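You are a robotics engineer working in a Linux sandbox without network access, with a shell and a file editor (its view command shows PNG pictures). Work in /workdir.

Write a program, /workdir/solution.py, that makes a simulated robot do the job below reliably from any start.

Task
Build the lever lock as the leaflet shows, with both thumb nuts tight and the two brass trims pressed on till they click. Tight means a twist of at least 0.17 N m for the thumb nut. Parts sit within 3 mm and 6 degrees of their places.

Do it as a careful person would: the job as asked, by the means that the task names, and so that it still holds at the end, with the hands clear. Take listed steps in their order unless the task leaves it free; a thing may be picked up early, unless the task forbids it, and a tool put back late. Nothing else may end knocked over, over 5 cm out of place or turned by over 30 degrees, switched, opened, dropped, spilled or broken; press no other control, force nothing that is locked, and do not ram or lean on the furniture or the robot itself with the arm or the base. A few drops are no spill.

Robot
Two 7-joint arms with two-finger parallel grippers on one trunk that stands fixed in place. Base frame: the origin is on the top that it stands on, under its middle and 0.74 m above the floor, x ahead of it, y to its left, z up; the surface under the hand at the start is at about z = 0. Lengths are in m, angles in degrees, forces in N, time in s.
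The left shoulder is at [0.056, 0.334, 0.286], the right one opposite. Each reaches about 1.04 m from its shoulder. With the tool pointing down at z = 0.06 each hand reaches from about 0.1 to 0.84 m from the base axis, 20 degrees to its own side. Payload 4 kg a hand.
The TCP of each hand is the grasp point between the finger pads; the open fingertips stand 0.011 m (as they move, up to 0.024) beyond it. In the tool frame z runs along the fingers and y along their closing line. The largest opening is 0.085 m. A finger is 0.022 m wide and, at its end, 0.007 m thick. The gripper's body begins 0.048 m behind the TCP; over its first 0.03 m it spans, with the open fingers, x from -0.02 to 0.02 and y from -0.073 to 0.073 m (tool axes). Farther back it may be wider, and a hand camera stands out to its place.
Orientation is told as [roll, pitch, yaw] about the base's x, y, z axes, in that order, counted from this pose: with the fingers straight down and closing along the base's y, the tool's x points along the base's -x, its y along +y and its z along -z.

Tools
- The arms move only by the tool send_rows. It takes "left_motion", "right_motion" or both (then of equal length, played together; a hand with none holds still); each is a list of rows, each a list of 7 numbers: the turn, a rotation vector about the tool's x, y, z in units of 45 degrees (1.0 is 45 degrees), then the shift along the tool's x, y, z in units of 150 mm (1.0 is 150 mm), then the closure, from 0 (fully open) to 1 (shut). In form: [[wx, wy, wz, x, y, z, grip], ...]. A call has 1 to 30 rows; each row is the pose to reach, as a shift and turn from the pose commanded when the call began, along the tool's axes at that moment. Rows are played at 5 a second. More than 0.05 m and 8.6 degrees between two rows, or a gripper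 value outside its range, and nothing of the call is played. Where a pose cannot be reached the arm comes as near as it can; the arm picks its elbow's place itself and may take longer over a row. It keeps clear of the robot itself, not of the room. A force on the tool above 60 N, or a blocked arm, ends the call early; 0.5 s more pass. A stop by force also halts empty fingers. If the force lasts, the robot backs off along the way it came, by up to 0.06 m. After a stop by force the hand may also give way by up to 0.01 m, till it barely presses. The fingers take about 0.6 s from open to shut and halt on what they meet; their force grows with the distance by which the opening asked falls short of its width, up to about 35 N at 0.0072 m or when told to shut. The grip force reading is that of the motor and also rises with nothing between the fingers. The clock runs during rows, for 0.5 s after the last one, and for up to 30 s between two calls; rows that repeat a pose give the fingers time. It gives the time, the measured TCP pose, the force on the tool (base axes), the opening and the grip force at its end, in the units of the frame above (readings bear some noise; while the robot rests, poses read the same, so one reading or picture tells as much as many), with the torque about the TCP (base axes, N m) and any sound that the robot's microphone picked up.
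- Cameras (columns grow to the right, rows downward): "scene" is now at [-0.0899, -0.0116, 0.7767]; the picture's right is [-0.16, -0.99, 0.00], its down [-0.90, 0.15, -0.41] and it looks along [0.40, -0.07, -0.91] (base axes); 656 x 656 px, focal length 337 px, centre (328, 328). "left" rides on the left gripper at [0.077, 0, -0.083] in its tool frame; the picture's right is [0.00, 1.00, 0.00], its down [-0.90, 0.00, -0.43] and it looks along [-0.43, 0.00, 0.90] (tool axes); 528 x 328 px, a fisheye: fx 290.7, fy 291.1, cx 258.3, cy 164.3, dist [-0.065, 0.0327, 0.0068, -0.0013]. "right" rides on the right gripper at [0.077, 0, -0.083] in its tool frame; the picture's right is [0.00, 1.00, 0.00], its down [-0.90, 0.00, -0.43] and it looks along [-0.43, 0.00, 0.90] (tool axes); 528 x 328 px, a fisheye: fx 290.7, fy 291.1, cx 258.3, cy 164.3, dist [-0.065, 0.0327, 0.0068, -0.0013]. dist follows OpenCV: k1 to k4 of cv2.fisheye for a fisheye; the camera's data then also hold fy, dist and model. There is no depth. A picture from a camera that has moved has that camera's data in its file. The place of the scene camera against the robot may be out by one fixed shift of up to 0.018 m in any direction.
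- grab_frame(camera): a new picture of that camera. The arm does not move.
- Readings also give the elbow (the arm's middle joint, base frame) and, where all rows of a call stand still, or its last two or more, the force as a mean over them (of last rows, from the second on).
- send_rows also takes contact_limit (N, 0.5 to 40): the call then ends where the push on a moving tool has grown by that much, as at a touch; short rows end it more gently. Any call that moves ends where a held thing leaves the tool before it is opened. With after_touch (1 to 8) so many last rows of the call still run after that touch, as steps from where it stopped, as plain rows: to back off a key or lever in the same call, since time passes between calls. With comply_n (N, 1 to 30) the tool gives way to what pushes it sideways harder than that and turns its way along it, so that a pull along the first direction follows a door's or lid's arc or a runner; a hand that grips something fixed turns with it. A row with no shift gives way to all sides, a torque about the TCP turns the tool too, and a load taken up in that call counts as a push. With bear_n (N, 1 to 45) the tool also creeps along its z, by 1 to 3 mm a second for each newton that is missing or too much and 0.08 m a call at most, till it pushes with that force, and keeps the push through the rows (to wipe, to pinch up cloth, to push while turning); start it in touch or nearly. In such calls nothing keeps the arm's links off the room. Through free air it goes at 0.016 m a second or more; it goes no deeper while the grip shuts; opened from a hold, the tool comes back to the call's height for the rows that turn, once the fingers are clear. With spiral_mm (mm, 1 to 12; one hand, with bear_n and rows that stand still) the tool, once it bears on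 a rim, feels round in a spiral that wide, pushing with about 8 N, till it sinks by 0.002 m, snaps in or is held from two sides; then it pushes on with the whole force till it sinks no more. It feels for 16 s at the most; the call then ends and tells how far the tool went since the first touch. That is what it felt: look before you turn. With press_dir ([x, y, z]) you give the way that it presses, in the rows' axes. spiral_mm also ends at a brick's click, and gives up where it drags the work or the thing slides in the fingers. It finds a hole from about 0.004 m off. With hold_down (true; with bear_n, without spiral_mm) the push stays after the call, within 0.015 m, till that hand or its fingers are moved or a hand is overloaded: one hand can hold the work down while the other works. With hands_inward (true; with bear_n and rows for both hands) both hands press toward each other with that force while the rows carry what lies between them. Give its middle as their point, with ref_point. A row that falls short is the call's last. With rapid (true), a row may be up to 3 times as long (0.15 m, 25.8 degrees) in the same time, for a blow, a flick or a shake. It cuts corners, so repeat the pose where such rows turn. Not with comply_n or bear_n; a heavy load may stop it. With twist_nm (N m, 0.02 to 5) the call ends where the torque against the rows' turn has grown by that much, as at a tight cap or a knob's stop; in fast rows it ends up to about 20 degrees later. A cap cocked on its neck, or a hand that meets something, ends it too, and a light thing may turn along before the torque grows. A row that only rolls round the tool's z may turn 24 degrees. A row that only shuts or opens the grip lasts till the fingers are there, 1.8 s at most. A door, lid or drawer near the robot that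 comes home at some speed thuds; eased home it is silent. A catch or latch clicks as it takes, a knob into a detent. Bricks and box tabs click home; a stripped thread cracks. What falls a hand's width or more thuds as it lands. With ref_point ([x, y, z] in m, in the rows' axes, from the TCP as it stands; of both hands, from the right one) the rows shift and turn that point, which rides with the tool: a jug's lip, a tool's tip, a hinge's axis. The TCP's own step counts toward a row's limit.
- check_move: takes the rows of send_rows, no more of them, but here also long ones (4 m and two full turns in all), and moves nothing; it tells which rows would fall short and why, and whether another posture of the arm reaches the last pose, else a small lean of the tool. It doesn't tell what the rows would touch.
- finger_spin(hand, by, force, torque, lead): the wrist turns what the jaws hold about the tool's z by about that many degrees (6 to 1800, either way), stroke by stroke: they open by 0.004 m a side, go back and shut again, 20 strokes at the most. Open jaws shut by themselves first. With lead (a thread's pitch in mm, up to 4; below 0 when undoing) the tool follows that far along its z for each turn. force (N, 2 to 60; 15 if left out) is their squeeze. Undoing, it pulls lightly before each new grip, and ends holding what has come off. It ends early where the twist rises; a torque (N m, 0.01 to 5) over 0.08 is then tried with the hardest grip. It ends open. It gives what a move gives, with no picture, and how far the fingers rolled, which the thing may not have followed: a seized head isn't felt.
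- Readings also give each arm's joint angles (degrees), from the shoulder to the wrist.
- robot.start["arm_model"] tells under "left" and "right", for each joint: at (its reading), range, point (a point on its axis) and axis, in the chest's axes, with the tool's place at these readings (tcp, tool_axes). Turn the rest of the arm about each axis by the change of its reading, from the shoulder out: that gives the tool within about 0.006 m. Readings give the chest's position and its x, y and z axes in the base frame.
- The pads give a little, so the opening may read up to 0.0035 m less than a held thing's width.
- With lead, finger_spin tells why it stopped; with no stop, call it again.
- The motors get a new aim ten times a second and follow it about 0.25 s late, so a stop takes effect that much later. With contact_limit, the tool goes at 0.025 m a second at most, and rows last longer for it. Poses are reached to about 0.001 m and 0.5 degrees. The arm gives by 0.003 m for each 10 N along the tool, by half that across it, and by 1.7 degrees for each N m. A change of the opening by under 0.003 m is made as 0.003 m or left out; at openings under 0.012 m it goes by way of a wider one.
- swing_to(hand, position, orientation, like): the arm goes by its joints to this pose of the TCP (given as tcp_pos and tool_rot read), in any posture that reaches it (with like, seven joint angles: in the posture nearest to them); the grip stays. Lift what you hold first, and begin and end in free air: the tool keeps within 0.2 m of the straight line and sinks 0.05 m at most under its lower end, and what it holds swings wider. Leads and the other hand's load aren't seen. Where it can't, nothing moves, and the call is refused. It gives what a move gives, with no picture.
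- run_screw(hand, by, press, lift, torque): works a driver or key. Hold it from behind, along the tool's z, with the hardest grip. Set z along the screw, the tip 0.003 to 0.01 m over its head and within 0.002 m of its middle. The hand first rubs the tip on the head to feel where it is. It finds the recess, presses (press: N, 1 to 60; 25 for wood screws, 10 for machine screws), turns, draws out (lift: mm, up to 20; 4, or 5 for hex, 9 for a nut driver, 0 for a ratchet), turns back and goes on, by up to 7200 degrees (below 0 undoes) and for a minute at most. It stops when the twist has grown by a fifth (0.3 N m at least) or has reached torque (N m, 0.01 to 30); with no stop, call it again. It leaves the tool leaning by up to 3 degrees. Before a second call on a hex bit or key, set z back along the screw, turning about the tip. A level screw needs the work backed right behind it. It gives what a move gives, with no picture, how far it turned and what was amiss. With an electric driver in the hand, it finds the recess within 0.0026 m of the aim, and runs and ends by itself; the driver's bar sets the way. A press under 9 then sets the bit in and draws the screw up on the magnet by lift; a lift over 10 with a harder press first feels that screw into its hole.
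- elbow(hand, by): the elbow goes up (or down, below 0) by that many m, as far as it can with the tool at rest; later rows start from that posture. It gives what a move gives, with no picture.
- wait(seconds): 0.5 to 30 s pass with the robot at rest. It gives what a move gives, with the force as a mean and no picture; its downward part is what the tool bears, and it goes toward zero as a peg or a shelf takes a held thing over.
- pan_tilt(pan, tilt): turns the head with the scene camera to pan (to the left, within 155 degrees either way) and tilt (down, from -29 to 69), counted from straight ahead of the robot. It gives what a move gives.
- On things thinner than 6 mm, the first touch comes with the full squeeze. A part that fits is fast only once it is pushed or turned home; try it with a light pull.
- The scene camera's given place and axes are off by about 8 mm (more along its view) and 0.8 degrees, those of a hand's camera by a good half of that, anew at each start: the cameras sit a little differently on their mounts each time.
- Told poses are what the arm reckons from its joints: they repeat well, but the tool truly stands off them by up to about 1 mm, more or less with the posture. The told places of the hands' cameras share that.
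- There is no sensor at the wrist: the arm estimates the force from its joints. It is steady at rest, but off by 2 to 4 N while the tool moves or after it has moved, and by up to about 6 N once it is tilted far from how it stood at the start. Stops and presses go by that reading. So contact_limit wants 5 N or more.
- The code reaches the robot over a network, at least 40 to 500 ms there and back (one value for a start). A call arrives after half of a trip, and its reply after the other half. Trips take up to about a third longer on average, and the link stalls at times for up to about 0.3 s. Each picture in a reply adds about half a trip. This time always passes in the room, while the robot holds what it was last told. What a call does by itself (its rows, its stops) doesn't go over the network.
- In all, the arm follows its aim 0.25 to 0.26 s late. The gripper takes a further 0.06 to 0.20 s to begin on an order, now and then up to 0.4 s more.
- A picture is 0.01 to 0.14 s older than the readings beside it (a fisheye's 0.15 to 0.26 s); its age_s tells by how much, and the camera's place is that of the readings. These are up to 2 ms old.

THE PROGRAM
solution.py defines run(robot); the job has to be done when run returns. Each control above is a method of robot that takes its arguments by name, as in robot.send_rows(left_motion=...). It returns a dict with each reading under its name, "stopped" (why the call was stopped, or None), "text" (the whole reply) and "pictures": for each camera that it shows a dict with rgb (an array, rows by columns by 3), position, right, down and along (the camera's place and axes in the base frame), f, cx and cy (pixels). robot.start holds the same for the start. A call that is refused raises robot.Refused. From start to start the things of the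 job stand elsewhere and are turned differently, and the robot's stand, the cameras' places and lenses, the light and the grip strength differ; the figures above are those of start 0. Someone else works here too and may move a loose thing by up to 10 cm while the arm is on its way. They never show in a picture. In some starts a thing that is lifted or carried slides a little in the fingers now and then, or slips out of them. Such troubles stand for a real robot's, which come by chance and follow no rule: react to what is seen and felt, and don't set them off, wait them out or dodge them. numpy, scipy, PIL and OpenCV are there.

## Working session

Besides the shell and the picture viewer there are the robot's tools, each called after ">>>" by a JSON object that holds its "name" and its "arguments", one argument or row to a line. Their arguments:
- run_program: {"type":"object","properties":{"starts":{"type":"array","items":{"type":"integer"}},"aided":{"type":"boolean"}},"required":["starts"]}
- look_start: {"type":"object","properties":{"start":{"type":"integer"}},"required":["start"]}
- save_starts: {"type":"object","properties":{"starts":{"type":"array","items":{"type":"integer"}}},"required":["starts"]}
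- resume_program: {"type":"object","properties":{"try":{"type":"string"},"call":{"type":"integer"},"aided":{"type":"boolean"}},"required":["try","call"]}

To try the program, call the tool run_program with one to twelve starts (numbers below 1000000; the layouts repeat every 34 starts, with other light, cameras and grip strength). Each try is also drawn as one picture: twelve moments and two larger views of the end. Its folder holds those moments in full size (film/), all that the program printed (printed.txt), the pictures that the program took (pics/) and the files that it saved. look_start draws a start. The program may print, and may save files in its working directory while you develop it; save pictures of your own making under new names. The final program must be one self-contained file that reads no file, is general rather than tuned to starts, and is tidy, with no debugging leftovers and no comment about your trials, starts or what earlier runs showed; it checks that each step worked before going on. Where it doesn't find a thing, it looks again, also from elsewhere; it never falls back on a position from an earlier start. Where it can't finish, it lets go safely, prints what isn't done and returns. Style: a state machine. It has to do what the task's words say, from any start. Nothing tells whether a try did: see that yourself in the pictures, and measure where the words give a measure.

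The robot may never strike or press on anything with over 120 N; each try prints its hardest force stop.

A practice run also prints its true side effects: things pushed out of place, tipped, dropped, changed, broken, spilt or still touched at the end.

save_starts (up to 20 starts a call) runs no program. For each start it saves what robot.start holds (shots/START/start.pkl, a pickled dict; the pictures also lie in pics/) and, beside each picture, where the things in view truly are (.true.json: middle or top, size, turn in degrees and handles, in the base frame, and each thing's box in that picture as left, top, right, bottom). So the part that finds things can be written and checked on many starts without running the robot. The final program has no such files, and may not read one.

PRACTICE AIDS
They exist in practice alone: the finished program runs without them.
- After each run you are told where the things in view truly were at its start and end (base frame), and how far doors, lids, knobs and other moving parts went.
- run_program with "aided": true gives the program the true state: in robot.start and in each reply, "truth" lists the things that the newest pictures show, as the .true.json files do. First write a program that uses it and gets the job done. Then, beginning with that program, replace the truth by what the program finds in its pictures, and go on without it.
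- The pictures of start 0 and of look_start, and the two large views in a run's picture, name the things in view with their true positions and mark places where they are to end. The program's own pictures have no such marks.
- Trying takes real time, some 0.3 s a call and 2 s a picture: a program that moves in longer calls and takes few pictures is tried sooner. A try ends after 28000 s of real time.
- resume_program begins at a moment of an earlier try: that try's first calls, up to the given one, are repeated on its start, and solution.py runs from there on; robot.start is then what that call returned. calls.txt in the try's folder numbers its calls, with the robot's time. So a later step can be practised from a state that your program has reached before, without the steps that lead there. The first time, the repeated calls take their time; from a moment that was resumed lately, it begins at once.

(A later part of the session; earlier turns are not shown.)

```bash
cd /workdir && cat src/65_views.py src/70_planning.py
```

```text
# ----------------------------------------------------------------------------------------------
# Choosing views of the bench
# ----------------------------------------------------------------------------------------------

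class Lookout:
    def __init__(self, cell):
        self.cell, self.clear, self.sight, self.screens = cell, {}, None, ()
        for arm in cell.arms:
            lens = arm.lens
            hidden = np.max([lens.silhouette(*finger) for finger in lens.fingers], 0)
            self.clear[arm] = cv2.erode(1 - hidden, np.ones((25, 25), np.uint8), borderValue=0).astype(bool)

    def framed(self, arm, tool, spots):
        """Which spots lie near enough, well inside the picture and beside the fingers."""
        local, clear = apply(inverse(tool @ arm.mount), spots), self.clear[arm]
        pixels = np.clip(arm.lens.pixels(local).astype(int), 0, np.array(clear.shape[::-1]) - 1)
        return clear[pixels[:, 1], pixels[:, 0]] & (length(local) < self.sight)

    def shown(self, arm, tool, joints, spots):
        """Which of those are hidden neither by the robot nor by a leaflet or the screens."""
        shown = self.framed(arm, tool, spots)
        balls = np.r_[arm_balls(arm.limb, joints)[:12], self.cell.other(arm).balls]
        eye = (tool @ arm.mount)[:3, 3]
        shown[shown] = self.cell.room.in_sight(eye, spots[shown], balls) & ~hidden_by(self.screens, spots[shown], eye)
        return shown

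    def views(self, spots, height, avoid=()):
        """Arms and tool poses that show the most spots for the least travel, best first."""
        cells = np.unique(np.round((spots - spots.mean(0))[:, :2] / 90), axis=0) * 90 + spots.mean(0)[:2]
        options = []
        for arm, place, yaw, lean in itertools.product(self.cell.arms, cells, range(0, 360, 30), (-15, 10)):
            ahead = 77 - (height + 83) * np.tan(np.radians(15 + lean))
            tool = tool_at(apply(planar(*place, height, yaw), [ahead, 0, 0]), yaw, lean)
            joints = arm.limb.sketch(tool)
            eye = (tool @ arm.mount)[:3, 3]
            if 22 < joints[3] < 142 and all(length(eye - other) > 70 for other in avoid):
                cost = 1 + np.abs(joints - arm.joints).max() / 120 + 0.2 * (lean > 0)
                options.append((-self.framed(arm, tool, spots).sum() / cost, len(options), cost, arm, tool))
        heapq.heapify(options)
        while options and options[0][0] < 0:
            _, index, cost, arm, tool = heapq.heappop(options)
            if cost is None:
                yield arm, tool
                continue
            path = self.cell.room.stance(arm.limb, [tool], roomy=True)
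            if path:
                crowded = ball_gap(arm_balls(arm.limb, path[0]), self.cell.other(arm).balls) < 35
                count = (self.framed(arm, tool, spots) if crowded else self.shown(arm, tool, path[0], spots)).sum()
                heapq.heappush(options, (-count / (cost + crowded), index, None, arm, tool))

    def look(self, spots, height, avoid=(), sight=450, screens=()):
        """Takes the best picture of the spots from within `sight` of them; gives it with the spots that it shows."""
        self.sight, self.screens = sight, screens
        for arm, tool in itertools.islice(self.views(spots, height, avoid), 12):
            try:
                self.cell.travel(arm, [tool], roomy=True)
            except NoWay:
                continue
            arm.open()
            return arm.look(), self.shown(arm, arm.tool, arm.joints, spots)
        raise NoWay("no camera gets a view of that place")


# ----------------------------------------------------------------------------------------------
# Choosing how to hold a part so that it can be both taken and put in its place
# ----------------------------------------------------------------------------------------------

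# Ways to hold a part, as arrays: the tool's poses in the part's axes, the part's widths and the costs.
Holds = collections.namedtuple("Holds", "tools widths costs")
Stand = collections.namedtuple("Stand", "cost tool opening pose")
Plan = collections.namedtuple("Plan", "cost part arm held width take put final")

LEANS = [0, *(sign * lean for lean in (5, 10, 15, 20, *range(28, 180, 8)) for sign in (1, -1))]
STEEPEST = 60.5
STROKE, POKE = 96, 13


def holds_from(rows):
    return Holds(*map(np.array, zip(*rows)))


@functools.cache
def holds_of(kind, rescue=False):
    """All ways to hold the part; those that have less of it between the pads cost more."""
    rows = []
    for grip, side, lean in itertools.product([*kind.grips, *kind.rescue * rescue], (-90, 90)[:1 + kind.turns % 2], LEANS):
        closing = turn(y=90) if grip.yaw is None else turn(z=grip.yaw)
        tool = shift(*grip.point) @ closing @ tool_at((0, 0, 0), side, lean)
        acrosses = (0, 4, -4, 7.5, -7.5, 9, -9)[:7 if rescue else 5]
        for (rank, share), across in itertools.product(enumerate((1, 0.78, 0.57, 0.42, 0.25)), acrosses):
            if grip.depth * share > 2:
                rows.append((tool @ shift(across, 0, grip.depth * share - tip_depth(grip.width)), grip.width,
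                             grip.cost + 0.6 * rank + abs(across) / 5 + 4 * (kind is KNOB and lean < -10)))
    return holds_from(rows)


def way_out(tool):
    """The steepest direction in which the pads slide off what they hold."""
    return unit(UP - tool[:3, 1] * tool[2, 1])


def backed(tool, distance):
    return shift(*way_out(tool) * distance) @ tool


def swung(start, end):
    """The shortest turn from one direction to another."""
    return turn(*unit(np.cross(start, end) + (1e-9, 0, 0)) * np.degrees(np.arccos(np.clip(start @ end, -1, 1))))


def load_of(kind, held):
    """Balls round a part that is held in this pose of the tool's axes."""
    box = np.array(list(itertools.product(*np.linspace(kind.shape.points.min(0), kind.shape.points.max(0), 3).T)))
    return np.c_[apply(held, box), np.full(len(box), 4)]


@functools.cache
def outer_faces(kind):
    """The faces of the part's hull, each as its normal divided by its distance from the centre of mass."""
    planes = np.unique(ConvexHull(kind.shape.points - kind.shape.centre).equations.round(3), axis=0)
    return planes[:, :3] / -planes[:, 3:]


def tumbles(kind, tool, width):
    """Ways to let go of a part that is held so: the directions in its axes that point down, the heights and the costs.

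    What counts most is how near to a good rest the part will topple."""
    good = np.array([-(rest @ twin)[2, :3] for rest in kind.rests[:None if kind in (KEY, KNOB) else 1] for twin in kind.twins])
    slants = [(turn(z=yaw) @ turn(y=slant))[:3, 2] for slant in (25, 42, 55) for yaw in range(0, 360, 45)]
    downs = np.r_[[good[np.argmax(good @ tool[:3, 2])]], np.array([UP, *slants]) @ tool[:3, :3].T]
    faces, landed = outer_faces(kind), downs[:, None] + 0.13 * np.r_[np.eye(3), -np.eye(3)]
    for _ in range(6):
        landed = unit(faces[np.argmax(landed @ faces.T, -1)])
    part, hand = ((points @ downs.T).max(0) for points in (kind.shape.points, apply(tool, hand_corners(width + 10))))
    heights, upright = np.maximum(0, 0.8 + hand - part), downs @ tool[:3, 2]
    costs = 12 * np.arccos(np.clip((landed @ good.T).max(-1), -1, 1)).mean(1) + 2 * np.arccos(np.clip((downs @ good.T).max(1), -1, 1))
    usable = (upright > 0.52) & (np.ptp(kind.shape.points @ downs.T, axis=0) < 100)
    return downs, heights, np.where(usable, costs + heights / 3 + 2 * (1 - upright), np.inf)


def strokes(nut, tool):
    """The poses between which the tool turns to run the nut down."""
    return [about(nut, share * STROKE) @ tool for share in (-0.5, 0, 0.5)]


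class Site:
    """A pose at which a part is to be taken or put, among the things round it.

    At its `seat` in the lock a steep slant costs more, and a nut needs room for the hand's strokes.
    Only the holds with the indices `among` are thought of. In a tight spot the fingers may come down `askew`,
    opened wider, and turn the part by that angle as they shut. Their closing line may slope by the sine `roll`.
    Tool poses near the `failed` ones cost more."""

    def __init__(self, room, kind, pose, things, holds, failed, seat=False, among=slice(None), askew=0, roll=0.6):
        self.room, self.kind, self.pose, self.holds, self.failed, self.seat = room, kind, pose, holds, failed, seat
        self.around, self.owns = Relief(apply(pose, kind.middle), things), {}
        self.wider, pose = round(26 * np.tan(np.radians(abs(askew)))), about(pose @ shift(*kind.middle), askew) @ pose
        self.poses, self.known, self.unreached = pose @ np.array(kind.twins), {}, set()
        slants = np.full((len(holds.costs), len(self.poses)), np.inf)
        if not askew or self.around.headroom(apply(pose, 0.8 * kind.shape.points + 0.2 * kind.middle)) > 0:
            slants[among] = self._slants(self.poses @ holds.tools[among, None], holds.widths[among, None] + self.wider, roll)
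        self.costs = slants / 12 + (np.maximum(slants - 20, 0) / 6 if seat else 0) + np.sqrt(abs(askew)) / 2
        self.floors = self.costs.min(1)
        self.fingers = functools.cache(self._fingers)

    def _own_room(self, points, way=UP):
        """How far the points could go on against this direction before one of them meets the part itself."""
        key = tuple(np.round(way * 30))
        if key not in self.owns:
            frame = shift(z=300) @ swung(way, UP) @ shift(*-apply(self.pose, self.kind.middle))
            self.owns[key] = frame, Relief(frame[:3, 3] * 0, [(self.kind.shape, frame @ self.pose)])
        frame, relief = self.owns[key]
        return relief.headroom(apply(frame, points))

    def _slants(self, tools, widths, roll):
        """How much each of these tool poses slants, the closing line's slope counted in; infinite where it is of no use."""
        slants, slopes = np.degrees(np.arccos(np.clip(-tools[..., 2, 2], -1, 1))), np.abs(tools[..., 2, 1])
        usable = (slants <= STEEPEST) & (slopes < roll)
        for width in np.unique(widths):
            some = usable & (widths == width)
            points = hand_corners(width + 1.5) @ tools[some][:, :3, :3].transpose(0, 2, 1) + tools[some][:, None, :3, 3]
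            usable[some] = (self.around.headroom(points) > 0) & ((self._own_room(points) > 0) | (slopes[some] > 0.03))
        return np.where(usable, slants + 20 * slopes, np.inf)

    def _fingers(self, hold, twin):
        """The cost of the cramped room that the fingers have here, and how far to open them; None if they have none."""
        tool, width = self.poses[twin] @ self.holds.tools[hold], self.holds.widths[hold] + self.wider
        way = way_out(tool)
        if self._own_room(apply(tool, hand_points(width + 1.5)), way) < 0:
            return None
        for cost, spare, margin in ((0, 10, 3), (0.3, 6, 2.5), (0.8, 4.5, 1.5), (1.6, 4, 0.5), (3, 3, 0), (6, 1, 0)):
            points = apply(tool, hand_points(width - self.wider, width + spare))
            swept = points + np.arange(0, 61 if way[2] < 0.999 else 1, 10)[:, None, None] * way
            if self.around.headroom(swept, margin).min() > 0.4 and self._own_room(points[-2 * len(FINGER_BODY.points):], way) > 0:
                if self.room.clearance(points[::7]) > margin:
                    cost += sum(3 for old in self.failed if np.all(apart(old, tool) < (8, 12)))
                    return cost, max(width + max(spare, 3), 12.5)
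        return None

    def reached(self, arm, stand):
        """Whether the arm can come down to this stand."""
        tool = stand.tool
        attitude = arm.side, *np.round(tool[:3, :3] * 20).ravel()
        if attitude not in self.unreached:
            turns = strokes(stand.pose, tool) if self.seat and self.kind is NUT else []
            if self.room.stance(arm.limb, [raised(tool, load_of(self.kind, inverse(tool) @ stand.pose)), tool, *turns]):
                return True
        self.unreached.add(attitude)
        return False

    def stand(self, arm, hold):
        """The best way for this arm to stand here with the hold of this index; None if there is none."""
        if (arm.side, hold) not in self.known:
            options = []
            for twin in np.flatnonzero(np.isfinite(self.costs[hold])):
                tool = self.poses[twin] @ self.holds.tools[hold]
                bend = arm.limb.bend(tool)
                room = self.fingers(hold, twin) if 22 < bend < 146 else None
                if room:
                    roll = abs(arm.limb.sketch(tool)[6])
                    ease = max(0, 45 - bend) / 15 + max(0, bend - 135) / 10 + roll / 400 + max(0, roll - 150) / 8
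                    ease += max(0, 280 - length(tool[:2, 3] - arm.limb.shoulder[:2] * (1, -1))) / 100
                    options.append(Stand(room[0] + ease + self.costs[hold, twin], tool, room[1], self.poses[twin]))
            options.sort(key=lambda option: option.cost)
            self.known[arm.side, hold] = next((option for option in options if self.reached(arm, option)), None)
        return self.known[arm.side, hold]

    def handy(self, arms):
        """Indices of the holds that can be used here, as far as the tool's attitude tells."""
        holds, found = np.argsort(self.holds.costs + self.floors)[:np.isfinite(self.floors).sum()], set()
        attitudes = list(map(tuple, np.round(self.holds.tools[holds, :3, :3], 2).reshape(-1, 9)))
        for hold, attitude in zip(holds, attitudes):
            if attitude not in found and any(self.stand(arm, hold) for arm in arms):
                found.add(attitude)
        return holds[[attitude in found for attitude in attitudes]]


def best_plan(arms, part, here, there, limit=np.inf):
    """The cheapest way under the limit for one arm to bring the part from one site to the other, or None."""
    best, holds = None, here.holds
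    floors = holds.costs + here.floors + there.floors
    for hold in np.argsort(floors):
        if floors[hold] >= limit:
            break
        for arm in arms:
            put = there.stand(arm, hold)
            take = put and here.stand(arm, hold)
            if take and holds.costs[hold] + take.cost + put.cost < limit:
                limit = holds.costs[hold] + take.cost + put.cost
                best = Plan(limit, part, arm, inverse(holds.tools[hold]), holds.widths[hold], take, put, there.seat)
    return best


class Planner:
    def __init__(self, bench):
        self.bench, self.failed = bench, []

    def site(self, part, pose, holds=None, **options):
        return Site(self.bench.room, part.kind, pose, self.bench.things(part), holds or holds_of(part.kind), self.failed, **options)

    def free_spots(self, part):
        """Places on the bench where the part can be set down, those with most room and nearest the case first."""
        spots = apply(self.bench.case, grid(range(-400, 341, 30), range(-280, 181, 30), 0))
        things = [apply(self.bench.case, CASE.points[::5]), *(other.points for other in self.bench.loose if other is not part)]
        room = self.bench.room
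        gaps = np.min([cdist(spots[:, :2], np.concatenate(things)[:, :2]).min(1), room.workplace(spots),
                       room.robot(spots + 100 * UP) - 40], 0) - part.kind.radius
        covered = np.any([Delaunay(points[:, :2]).find_simplex(spots[:, :2]) >= 0 for points in things], 0)
        costs = length(spots - self.bench.case[:3, 3]) - 5 * np.minimum(gaps, 50)
        return spaced((spots[index] for index in np.argsort(costs) if gaps[index] > 12 and not covered[index]), 80)

    def stops(self, part, spot):
        """The poses in which the part can rest at this spot."""
        return [planar(*spot, yaw) @ rest for rest in part.kind.rests
                for yaw in range(0, 360 // (part.kind.turns if abs(rest[2, 2]) > 0.99 else 1), 45)]

    def plan(self, arms, parts, goal):
        """How to bring one of the parts to the goal, or else to a stop on the way; None if there is no way."""
        first = parts[0]
        if first.strayed and first.kind not in (KEY, KNOB) and first.kind.tilt(first.pose) > 12:
            return self.rescue(arms, first)
        there = self.site(first, goal, seat=True)
        best = self._cheapest(arms, [(part, self.site(part, part.pose)) for part in parts], there)
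        if not best or best.take.opening < best.width + 3.5:
            skews = [(part, self.site(part, part.pose, askew=askew)) for askew in (12, -12, 24, -24, 36, -36)
                     for part in parts if part.kind.turns < ROUND or 10 < tilt_of(part.pose) < 170]
            best = self._cheapest(arms, skews, there, best)
        return best or self.rescue(arms, first)

    def _cheapest(self, arms, heres, there, best=None):
        for part, here in heres:
            best = best_plan(arms, part, here, there, best.cost if best else np.inf) or best
        if best and (best.cost < 10 or len(heres) > 2):
            return best
        puts, limit = there.handy(arms), best.cost - 3 if best else np.inf
        for part, here in heres:
            takes = here.handy(arms)
            for count, spot in enumerate(self.free_spots(part)[:8] if len(takes) and len(puts) else []):
                if best and count > 2 - len(heres):
                    break
                for stop in self.stops(part, spot):
                    second = best_plan(arms, part, self.site(part, stop, among=puts), there, limit)
                    first = second and best_plan(arms, part, here, self.site(part, stop, among=takes), limit - second.cost)
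                    if first:
                        best, limit = first, first.cost + second.cost - 1
        return best

    def stand(self, plan, pose, **options):
        """The stand for the plan's arm and hold with the part in this pose; None if there is none."""
        holds = holds_from([(inverse(plan.held), plan.width, 0)])
        return self.site(plan.part, pose, holds, **options).stand(plan.arm, 0)

    def rescue(self, arms, part):
        """How to take a part that lies badly and to let it go at a free spot, as near to upright as can be; or None."""
        holds, best, tried = holds_of(part.kind, rescue=True), None, set()
        ends = functools.cache(lambda hold: tumbles(part.kind, holds.tools[hold], holds.widths[hold])[2].min())
        for askew in (0, 15, -15, 30, -30):
            here = self.site(part, part.pose, holds, askew=askew)
            floors = {hold: holds.costs[hold] + here.floors[hold] + ends(hold) for hold in np.flatnonzero(np.isfinite(here.floors))}
            for hold, arm in itertools.product(sorted(floors, key=floors.get), arms):
                limit, attitude = best.cost if best else np.inf, (arm.side, *np.round(holds.tools[hold, :3, :3], 2).ravel())
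                if floors[hold] >= limit or len(tried) > (8 if best else 40):
                    break
                take = attitude not in tried and here.stand(arm, hold)
                if take and holds.costs[hold] + take.cost + ends(hold) < limit:
                    tried.add(attitude)
                    best = self.way_down(Plan(holds.costs[hold] + take.cost, part, arm, inverse(holds.tools[hold]),
                                              holds.widths[hold], take, None, False), limit) or best
        return best

    def way_down(self, plan, limit=np.inf):
        """The plan changed so that it lets the held part go on the bench; None if that cannot be done under the limit."""
        kind, spots = plan.part.kind, self.free_spots(plan.part)[:6]
        for down, height, cost in sorted(zip(*tumbles(kind, inverse(plan.held), plan.width)), key=lambda way: way[2]):
            for spot in spots if plan.cost + cost < limit else []:
                poses = (planar(*spot[:2], height, yaw) @ kind.resting(swung(down, -UP)) for yaw in range(0, 360, 45))
                if stands := [stand for pose in poses if (stand := self.stand(plan, pose, roll=0.85))]:
                    return plan._replace(cost=plan.cost + cost, put=min(stands, key=lambda stand: stand.cost), final=False)
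        return None

    def pokes(self, arms, part):
        """Arms and tool poses that have both fingertips on a fitted part, beside its hole; the best first."""
        top = *part.kind.middle[:2], part.kind.shape.high[2] + 1
        holds = holds_from([(tool_at(top, yaw, lean) @ shift(-11 * np.sign(lean), 0, -tip_depth(POKE)), POKE, 0)
                            for yaw in range(0, 360 // part.kind.turns, 30) for lean in LEANS[:11]])
        site = self.site(part, part.pose, holds)
        options = [(stand.cost + rank - tilt_of(stand.tool) / 4, arm, stand.tool) for rank, arm in enumerate(arms)
                   for hold in range(len(holds.costs)) if (stand := site.stand(arm, hold))]
        if not options:
            raise NoWay("no hand gets there to press")
        return [option[1:] for option in sorted(options, key=lambda option: option[0])]
```

```bash
cd /workdir && cat dev/ed.py build.sh l.sh && cat dev/r_dev.py dev/r_inj.py && cat dev/t_sp.py dev/t_nut.py
```

```text
def sub(f,a,b):
    f='/workdir/src/'+[g for g in __import__('os').listdir('/workdir/src') if g.startswith(str(f))][0]
    s=open(f).read(); assert s.count(a)==1,(f,a,s.count(a)); open(f,'w').write(s.replace(a,b))
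def cut(f,a,b,new):
    "replaces from the start of a up to (not including) b"
    f='/workdir/src/'+[g for g in __import__('os').listdir('/workdir/src') if g.startswith(str(f))][0]
    s=open(f).read(); assert s.count(a)==1,(f,a,s.count(a)); i=s.index(a); j=s.index(b,i+1) if b else len(s); open(f,'w').write(s[:i]+new+s[j:])
#!/bin/bash
# build.sh [extra dev file] : concatenates src into solution.py
cat /workdir/src/[1-8]*.py "$@" > /workdir/solution.py
python -c "import ast,sys; ast.parse(open('/workdir/solution.py').read())" && wc -l /workdir/solution.py
#!/bin/bash
# l.sh RUN_START [from pattern] [n lines] : condensed log
d=$(ls -d /workdir/runs/${1%_*}*_start${1#*_} | tail -1)
grep -v -e '>>' -e ' ~' -e ' cpu ' $d/log.txt | awk '/ scan /{n++; if(n>3) next} !/ scan /{n=0} {print}' | grep -m1 -A${3:-400} -e "${2:-.}" | cut -c1-${W:-170}


# ---- development harness ----
import pickle, glob, os, json, traceback
np.set_printoptions(precision=2,suppress=True,linewidth=200)
_G=dict(n=0,calls=0,pic=0,job=None,state='')
_KINDS={K.name:K for K in [s[0] for s in STEPS]+BOARDS}
def _fmt(a):
    if isinstance(a,(float,np.floating)): return '%.2f'%a
    if isinstance(a,np.ndarray): return '['+' '.join('%.2f'%x for x in a.ravel())+']'
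    return str(a)
def note(*a):
    with open('log.txt','a') as f: f.write('%d %.0fs '%(_G['calls'],_G.get('t',0))+' '.join(map(_fmt,a))+'\n')
def show(pic,items,s=3):
    im=cv2.resize(np.ascontiguousarray(pic.rgb[:,:,::-1]),None,fx=s,fy=s,interpolation=cv2.INTER_CUBIC)
    for k,(sh,T) in enumerate(items):
        idx,_=pic.visible(sh,T,[o for o in items if o[0] is not sh])
        for q in pic.project(apply(T,sh.points[idx]))*s+(s-1)/2:
            cv2.circle(im,tuple(np.round(q*16).astype(int)),9,[(0,255,0),(255,0,255),(0,0,255),(255,255,0)][k%4],-1,cv2.LINE_AA,4)
    cv2.imwrite('o%03d_%s.jpg'%(_G['pic'],_G['state']),cv2.rotate(im,cv2.ROTATE_180),[1,88])
class _P(pickle.Pickler):
    def persistent_id(self,o):
        if isinstance(o,Kind): return ('K',o.name)
        if o is _G['robot']: return ('R',)
        if isinstance(o,type) and globals().get(o.__name__) is o and o.__module__==Job.__module__: return ('T',o.__name__)
        if isinstance(o,Shape):
            for k,v in globals().items():
                if v is o: return ('T',k)
            for k,v in _KINDS.items():
                if v.shape is o: return ('S',k)
    def reducer_override(self,o):
        if isinstance(o,Picture):
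            d={k:v for k,v in vars(o).items() if k in('camera','tool','opening','fingers','rgb','focal','centre','fisheye','told','pose','balls')}
            d['tints']={}
            return object.__new__,(Picture,),d
        return NotImplemented
class _U(pickle.Unpickler):
    def persistent_load(self,p):
        return _KINDS[p[1]] if p[0]=='K' else _G['robot'] if p[0]=='R' else _KINDS[p[1]].shape if p[0]=='S' else globals()[p[1]]
Picture.image=functools.cached_property(lambda s:s.rgb.astype(np.float32)); Picture.image.__set_name__(Picture,'image')
def _dump(o,f):
    with open(f,'wb') as h: _P(h).dump(o)
def _load(f):
    with open(f,'rb') as h: return _U(h).load()
_call=Cell.call
def _logged(self,name,**k):
    try: r=_call(self,name,**k)
    except NoWay as e: note('REFUSED',name,e,{a:np.round(b,3).tolist() if a!='hand' else b for a,b in k.items() if 'motion' not in a}); raise
    finally: _G['calls']+=1
    _G['t']=r.get('time_s',_G.get('t',0)); _G['last']=r
    extra=[l for l in r.get('text','').split('\n') if not l.startswith(('left','right','time_s','chest','head pan','taken','stopped','strokes','fingers rolled'))]
    if r.get('stopped') and 'as much as was asked' not in r['stopped'] or extra: note('!!',name,r.get('stopped'),extra)
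    with open('text.txt','a') as f: f.write('#%d %s %s\n%s\n'%(_G['calls'],name,{a:b for a,b in k.items() if 'motion' not in a},r.get('text','')))
    return r
Cell.call=_logged
_play=Arm.play
def _played(self,poses,*a,**k):
    r=_play(self,poses,*a,**k)
    with open('aims.txt','a') as f: f.write(json.dumps([_G['calls'],self.side,bool(r),poses[-1].tolist(),self.tool.tolist(),self.joints.tolist(),self.read('ft_force').tolist()])+'\n')
    return r
Arm.play=_played
_look=Arm.look
def _saved(self):
    p=_look(self); _G['pic']+=1; _dump(p,'p%03d_%s.pkl'%(_G['pic'],_G['state'])); return p
Arm.look=_saved
def _key(r): return '%.4f_%.4f_%.1f'%(sum(r['left_tcp_pos']),sum(r['right_tcp_pos']),r['time_s'])
def _hook(job,state):
    _G['state']=state.__name__; _G['job']=job
    if _G.get('last') and job.bench:
        keep=job.cell.reading; job.cell.reading={k:v for k,v in keep.items() if k not in('pictures','truth')}
        os.makedirs('st',exist_ok=True); f='st/%s.pkl'%_key(keep)
        if not os.path.exists(f): _dump((job,state.__name__,_G['calls'],_G['pic']),f)
        job.cell.reading=keep
    note('>>',state.__name__,len(job.bench.fitted) if job.bench else '')
def _wrap(name):
    f=getattr(Job,name)
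    @functools.wraps(f)
    def g(self,*a):
        if _G.get('depth'): return f(self,*a)
        _hook(self,g); t0=time.process_time(); _G['depth']=1
        try:
            if STOP(self,name): return None
            return f(self,*a)
        except (Trouble,Stuck) as e: note('TROUBLE',name,e); raise
        finally:
            _G['depth']=0
            if time.process_time()-t0>8: note('cpu',time.process_time()-t0)
    setattr(Job,name,g)
def STOP(job,name): return False
_run=run
def run(robot):
    _G['robot']=robot
    for n in STATES: _wrap(n)
    try:
        if robot.start['time_s']>0.5:
            num=lambda k:np.array(list(map(float,k.split('_'))))*(100,100,1)
            f=min(sorted(glob.glob('/workdir/runs/*_%s/st/*.pkl'%os.getcwd().split('_')[-1]),reverse=True),key=lambda f:round(length(num(os.path.basename(f)[:-4])-num(_key(robot.start))),1))
            note('key',_key(robot.start))
            job,name,_G['calls'],_G['pic']=_load(f); job.cell.reading=robot.start; note('resumed',f)
            job.run(RESUME(job,name))
        else: _run(robot)
    except Exception: note(traceback.format_exc()); print(traceback.format_exc()[-600:])
def RESUME(job,name): return getattr(job,name)
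STATES='find_case survey seek examine accept note_slip pass_over choose approach grasp gauge carry align insert screw press release inspect note_done recover set_down give_up finish'.split()


# ---- injected drops ----
_START=int(os.getcwd().split('start')[-1]); _R=np.random.default_rng(_START)
_EVERY=int(open('/workdir/dev/every.txt').read())
_DROPS={s:(_R.choice(['lift','mid','mid','case','high']),_R.uniform(0.15,0.95)) for s in range(20) if (s+_START)%_EVERY==0}
def _drop(job,where):
    arm=job.arm; note('INJECT',job.kind.name,where,apply(inverse(job.bench.case),apply(arm.tool@job.plan.held,job.kind.middle)))
    g=arm.gripped; arm.gripped=None; arm.play([arm.aim]*4,arm.opening+10); arm.gripped=g; arm.play([arm.aim]*3,0)
    note('INJECT failed',arm.opening)
_bring=Cell.bring
def _brought(self,arm,tools,points,things):
    job=_G['job']; d=_DROPS.pop(len(job.bench.fitted),None)
    if not d: return _bring(self,arm,tools,points,things)
    if d[0]=='lift': _drop(job,'lift')
    if d[0]=='high': arm.move(shift(z=25)@arm.aim,step=8); _drop(job,'high')
    total=length((tools[0]-arm.aim)[:2,3]); sw=Arm.swing
    def swing(a,*x):
        sw(a,*x)
        if a is arm and d[0]=='mid' and length((tools[0]-arm.aim)[:2,3])<d[1]*total: _drop(job,'mid')
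    Arm.swing=swing
    try: _bring(self,arm,tools,points,things)
    finally: Arm.swing=sw
    _drop(job,'case')
Cell.bring=_brought
exec(open('/workdir/dev/pk.py').read())
def sp2(picture, pose, two=True, grow=None):
    near, head = (cv2.dilate(picture.silhouette(shape, pose), None, iterations=margin)
                  for shape, margin in ((KNOB_SPINDLE, 4), (KNOB_HEAD, 2)))
    pixels, colours = np.argwhere(near > head)[:, ::-1], picture.image[near > head]
    if not picture.shows(apply(pose, [(0, 0, 0), (0, 0, 3)]), [(KNOB_HEAD, pose)]).all():
        return 0.0, 0.0
    def misfit(values):
        square = apply(pose @ turn(z=values[0]), KNOB_SPINDLE.solids[0][0][0])
        square = np.roll(square, 1 - np.argmin(length(square - picture.eye)), 0)[:3]
        above = square + 10 * pose[:3, 2]
        corners = picture.project(np.r_[above[:1], square, above[:0:-1]]) + values[1:3]
        normals = unit(corners[[1, 2, 3, 4, 5]] - corners[[0, 1, 2, 3, 2]])[:, ::-1] * (-1, 1)
        beyond = pixels @ normals.T - np.sum(corners[1:] * normals, 1)
        body = 1 + np.tanh(values[3] - beyond[:, :4].max(1))
        terms = np.c_[np.ones(len(pixels)), pixels - corners[2], body, body * np.tanh(beyond[:, 4])]
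        return np.r_[(colours - terms @ np.linalg.lstsq(terms, colours, rcond=None)[0]).ravel(),[(grow or 0)*values[3]]]
    best = min((least_squares(misfit, [yaw, 0, 0, 0], x_scale=[5, 1, 1, 1], loss="soft_l1", f_scale=2, max_nfev=15)
                for yaw in (-30, -8, 8, 30)), key=lambda result: result.cost)
    doubt = np.abs(best.fun).mean() / np.abs(colours - np.median(colours, 0)).mean()
    return wrap(best.x[0], 90), min(1.5, (0.23 * unit(picture.eye - pose[:3, 3]) @ pose[:3, 2] / doubt) ** 2)
def data():
    out=[]
    for s in (1,3,6,11,12,18,25,28):
        D=_load(f'runs/025_start{s}/knob.pkl')
        for c in range(3):
            G=[d for d in D if d['what']=='hand' and d['cycle']==c]
            if G:
                P=[(d['pic'],fit([d['pic']],KNOB_HEAD,d['pose'],[1,1,1,.5,.5,0]),d) for d in G]
                out.append((f'{s}.{c}',[(p,pose,wrap(d['true']['yaw']-yaw_of(pose),90)) for p,pose,d in P]))
    T={'138':-1,'139':-8.1,'141':-4.2,'144':-0.4,'145':9.1,'146':1.1,'150':-7.1,'152':-2.5,'174':-2.4,'189':None,'190':7.5,'192':-1.1}
    for d in sorted(glob.glob('runs/02[67]_*')):
        R=os.path.basename(d)
        if R[-3:] not in T: continue
        for f in states(R)[-9:]:
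            job,name,_,n=_load(f)
            if name=='gauge':
                ps=[]
                while glob.glob(f'{d}/p{n+1:03d}_gauge.pkl'): n+=1; ps.append(pic(R,n))
                out.append((R[-3:],[(p,fit([p],KNOB_HEAD,p.tool@job.plan.held,[1,1,1,.5,.5,0]),T[R[-3:]] or 0) for p in ps]))
    return out
def vote(v):
    votes=np.r_[[(0,0.3)],v]; offsets = wrap(votes[:, 0] - votes[:, :1], 90)
    support = votes[:, 1] * np.exp(-(offsets / 3.5) ** 2); best = support.sum(1).argmax()
    return votes[best, 0] + np.average(offsets[best], weights=support[best]),support[best].sum()
if __name__=='__main__':
    for name,G in data():
        p,pose,t=G[0]; e=apply(inverse(pose@turn(z=t)),p.eye); view=wrap(np.degrees(np.arctan2(e[1],e[0])),90)
        s='%5s view %3.0f'%(name,view)
        for f in (see_spindle,sp2):
            v=np.array([f(p,pose) for p,pose,t in G]); y,w=vote(v); s+=' | %5.1f w%.1f'%(wrap(y-t,90),w)
        print(s,np.round(wrap(v[:,0]-t,90)).astype(int),v[:,1].round(1))
exec(open('/workdir/dev/pk.py').read())
def rough(picture,pose):
    points=np.concatenate([np.c_[arc(0,0,r),np.full(len(arc(0,0,r)),13.0)] for r in (5,5.7,6.4,7.1,7.8,8.5,9.2)])
    points=points[picture.shows(apply(pose,points))]
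    if len(points)<40: return np.nan
    light=np.log(picture.sample(picture.project(apply(pose,points))[None])[0].mean(1)+20)
    x,y=points[:,:2].T; terms=np.c_[x*0+1,x,y,x*x-y*y,x*y]
    r=light-terms@np.linalg.lstsq(terms,light,rcond=None)[0]
    return r.std()
if __name__=='__main__':
  print(len(arc(0,0,5)),len(arc(0,0,9.2)))
  for d in sorted(glob.glob('runs/02[67]_*')):
    R=os.path.basename(d); out=[]
    S=(_load(f) for f in states(R)[95:])
    for job,name,c,n in S:
        if len(job.bench.fitted) in (14,15) and job.plan and job.plan.part.kind is NUT and name in('grasp','align'):
            p=pic(R,n+(name=='align')); pose=job.plan.part.pose if name=='grasp' else see_held(p,NUT,job.plan.held,0.25)[0]
            if name=='align': pose=p.tool@pose
            if tilt_of(pose)>40: continue
            ang=np.degrees(np.arccos(unit(p.eye-apply(pose,[0,0,13]))@pose[:3,2]))
            s='%s%d:%.0f(%.0f)'%(name[0],n,1000*rough(p,pose),ang)
            if name=='grasp' and getattr(job.plan.part,"strayed",0): s+='e['+' '.join('%.0f(%.0f)'%(1000*rough(q,pose),np.degrees(np.arccos(unit(q.eye-apply(pose,[0,0,13]))@pose[:3,2]))) for q in job.plan.part.views)+']'
            out.append(s)
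    if out: print(R[-3:],' '.join(out))
```

```bash
cd /workdir && cat dev/pk.py dev/t_moves.py dev/t_tum.py dev/t_ex2.py; diff -r src src_v3 && echo same; df -h /workdir | tail -1; free -m
```

```text
"""tools + loaders for the harness' pickles"""
exec(open('/workdir/dev/tools.py').read())
_n,_s=note,show
exec(open('/workdir/dev/r_dev.py').read())
note,show=_n,_s
_G['robot']=object()
def rundir(r): return sorted(glob.glob(f'/workdir/runs/{r}*'))[-1]
def pic(r,n):
    f=glob.glob(f'{rundir(r)}/p{n:03d}_*.pkl')[0]; p=_load(f); p.name=os.path.basename(f)[:-4]; return p
def states(r):
    """call number -> (job, state name, calls, pics)"""
    out=[]
    for f in glob.glob(f'{rundir(r)}/st/*.pkl'): out.append((float(f[:-4].split('_')[-1]),f))
    return [f for _,f in sorted(out)]
def state_at(r,t):
    return _load(min(states(r),key=lambda f:abs(float(f[:-4].split('_')[-1])-t)))
def raw(p,s=2,box=None):
    return overlay(p,[],s=s,box=box or [0,0,528,328])
# blind offline run of all motions (fake robot, true poses)
exec(open('/workdir/dev/fake.py').read())
src=open('/workdir/dev/t_plan.py').read(); exec(src[src.index('KINDS='):src.index("if __name__")])
Arm.picture=lambda s,f: Picture(f,s.side,s.tool,s.opening)
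class F(Fake):
    def grab_frame(s,camera): return s.r
_c=Cell.call
def call(self,name,**k):
    r=dict(getattr(self.robot,name)(**k)); r.setdefault('text',''); r['stopped']=None; self.reading=r; return r
Cell.call=call
LOG=[]
def note(*a): LOG.append(' '.join(map(str,a)))
def blind(k,rng,looks=True):
    _,b=setup(k); rob=F(k); cell=Cell(rob); cell.room=b.room; job=Job.__new__(Job); job.cell=cell; job.bench=b; job.planner=Planner(b)
    job.lookout=Lookout(cell); job.tries=collections.Counter(); job.lost=None; out=[]; t0=time.time(); hops=[]
    for K,G in STEPS:
        parts=b.of_kind(K)
        try:
          for _ in range(3 if parts else 0):
            LOG.clear(); st='look'
            if looks:
                sp=b.spots(); c=sp[rng.integers(len(sp))]
                try: job.lookout.look(sp[length(sp-c)<130],rng.choice([130,190,240]),sight=400)
                except NoWay as e: out.append(f'look {apply(inverse(b.case),c).round()} {e}')
            job.choose(); pl=job.plan; arm=job.arm; st='approach'
            hover,op=job.hover(pl.take.tool,45,pl.take.opening)
            cell.travel(arm,[raised(hover),hover,pl.take.tool]); arm.move(pl.take.tool,step=25)
            arm.load=load_of(K,pl.held); arm.move(shift(z=20)@arm.aim); st='carry'; n=len(rob.log)
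            job.carry(); hops.append(len(rob.log)-n)
            if 'high carry' in LOG: out.append(f'{K.name}: high')
            arm.move(pl.put.tool,step=25); arm.load=NO_LOAD; arm.move(shift(z=45)@arm.aim)
            pl.part.pose=pl.put.pose
            if pl.final: break
        except (Trouble,Stuck) as e:
            out.append(f'{K.name}: {st} {e}')
            for a in cell.arms: a.load=NO_LOAD
        if parts: b.loose.remove(job.part if job.part in b.loose else parts[0])
        b.fitted.append((K,G))
    print(k,'%.0fs'%(time.time()-t0),'hops',np.mean(hops).round(1),max(hops),'|',' | '.join(out),flush=True)
if __name__=='__main__':
  for k in (list(map(int,sys.argv[1:])) if sys.argv[1] not in 'ab' else range('ab'.index(sys.argv[1]),34,2)):
    blind(k,np.random.default_rng(k))
# for each kind and side, on a free spot: what is the plan, where does it topple to
exec(open('/workdir/dev/fake.py').read())
src=open('/workdir/dev/t_plan.py').read(); exec(src[src.index('KINDS='):src.index("if __name__")])
Arm.picture=lambda s,f: Picture(f,s.side,s.tool,s.opening)
k=int(sys.argv[1]); _,b=setup(k); cell=Cell(Fake(k)); pl=Planner(b); rng=np.random.default_rng(k); seen=set()
def land(K,T):
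    f=outer_faces(K); d=-T[2,:3]
    for _ in range(8): d=unit(f[np.argmax(f@d)])
    return planar(*apply(T,K.middle)[:2],0,0)@K.resting(swung(T[:3,:3]@d,-UP)@shift(*-T[:3,3])@T)
for K,G in STEPS:
    old=b.of_kind(K)[:1]; b.loose=[q for q in b.loose if q not in old]
    if K not in seen and K not in LEVERS[1:]:
      seen.add(K)
      for side in K.sides:
        if K.tilt(side)<5 : continue
        part=Part(K,np.eye(4),1,strayed=True); spot=pl.free_spots(part)[rng.integers(4)]
        part.pose=land(K,planar(*spot,rng.uniform(0,360))@K.resting(side)); out=[round(K.tilt(part.pose))]; t0=time.time()
        b.loose.append(part)
        for _ in range(5):
            p=pl.plan(cell.arms,[part],b.case@shift(z=K.drop)@G)
            if not p: out.append('NONE'); break
            out.append(f'{p.arm.side[0]} w{p.width:.0f} {180-tilt_of(p.take.tool):.0f}/{180-tilt_of(p.put.tool):.0f} c{p.cost:.0f}'+(' FINAL' if p.final else f' h{apply(p.put.pose,K.shape.points)[:,2].min():.0f} t{K.tilt(p.put.pose):.0f}'))
            if p.final: break
            part.pose=land(K,p.put.pose); out[-1]+=f'>{K.tilt(part.pose):.0f}'
        b.loose.remove(part); print(K.name,'%.0fs'%(time.time()-t0),*out,sep=' | ',flush=True)
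    b.fitted.append((K,G))
exec(open('/workdir/dev/pk.py').read())
_src=open('/workdir/dev/fake.py').read(); exec(_src[_src.index('class Fake'):])
Cell.call=_call; Part.strayed=False; Part.views=[]
LOG=[]
def note(*a): LOG.append(' '.join(map(_fmt,a)))
for k in map(int,sys.argv[1:]):
  cell=Cell(Fake(k))
  for f in sorted(glob.glob(f'/workdir/runs/023_start{k}/drop*.pkl')):
    d=_load(f); t=d['true']; K=d['kind']; b=d['bench']
    if len(d['pics'])<3: continue
    for q in b.loose: q.strayed=False; q.views=[]
    b.loose=[q for q in b.loose if q.kind is not K or K in (NUT,SLEEVE)]; b.strayed=None
    cell.room=b.room; job=Job.__new__(Job); job.cell=cell; job.bench=b; job.planner=Planner(b); job.tries=collections.Counter(); job.part=job.plan=None; job.placed=False
    Job.step=property(lambda s:(K,dict(STEPS)[K])); P=d['pics'][1:3]
    class L:
        def look(s,spots,h,eyes,*a): return P[len(eyes)],None
    job.lookout=L(); c=np.array(t['centre'])*1000 if t else apply(d['lost'],K.middle)
    job.doubt(shift(*(c-apply(d['lost'],K.middle))+(8,-8,0))@d['lost']); LOG.clear(); t0=time.time()
    try:
        s=job.choose(); s=s(); t1=time.time()
        if s==job.choose: s=s()
    except (Trouble,Stuck) as e: LOG.append(str(e))
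    if s==job.choose: _dump((job.bench,job.bench.of_kind(K)[0],k),f'/tmp/np_{k}_{f[-6:-4]}.pkl')
    print(k,f[-6:-4],K.name,d['where'],t and t['tilt'],'%.0f+%.0fs'%(t1-t0,time.time()-t1),s.__name__,' | '.join(l for l in LOG if not l.startswith('sits'))[:260],flush=True)
same
/dev/vda        252G   32G   50G  40% /
               total        used        free      shared  buff/cache   available
Mem:            3984         340        3426          13         444        3644
Swap:              0           0           0
```

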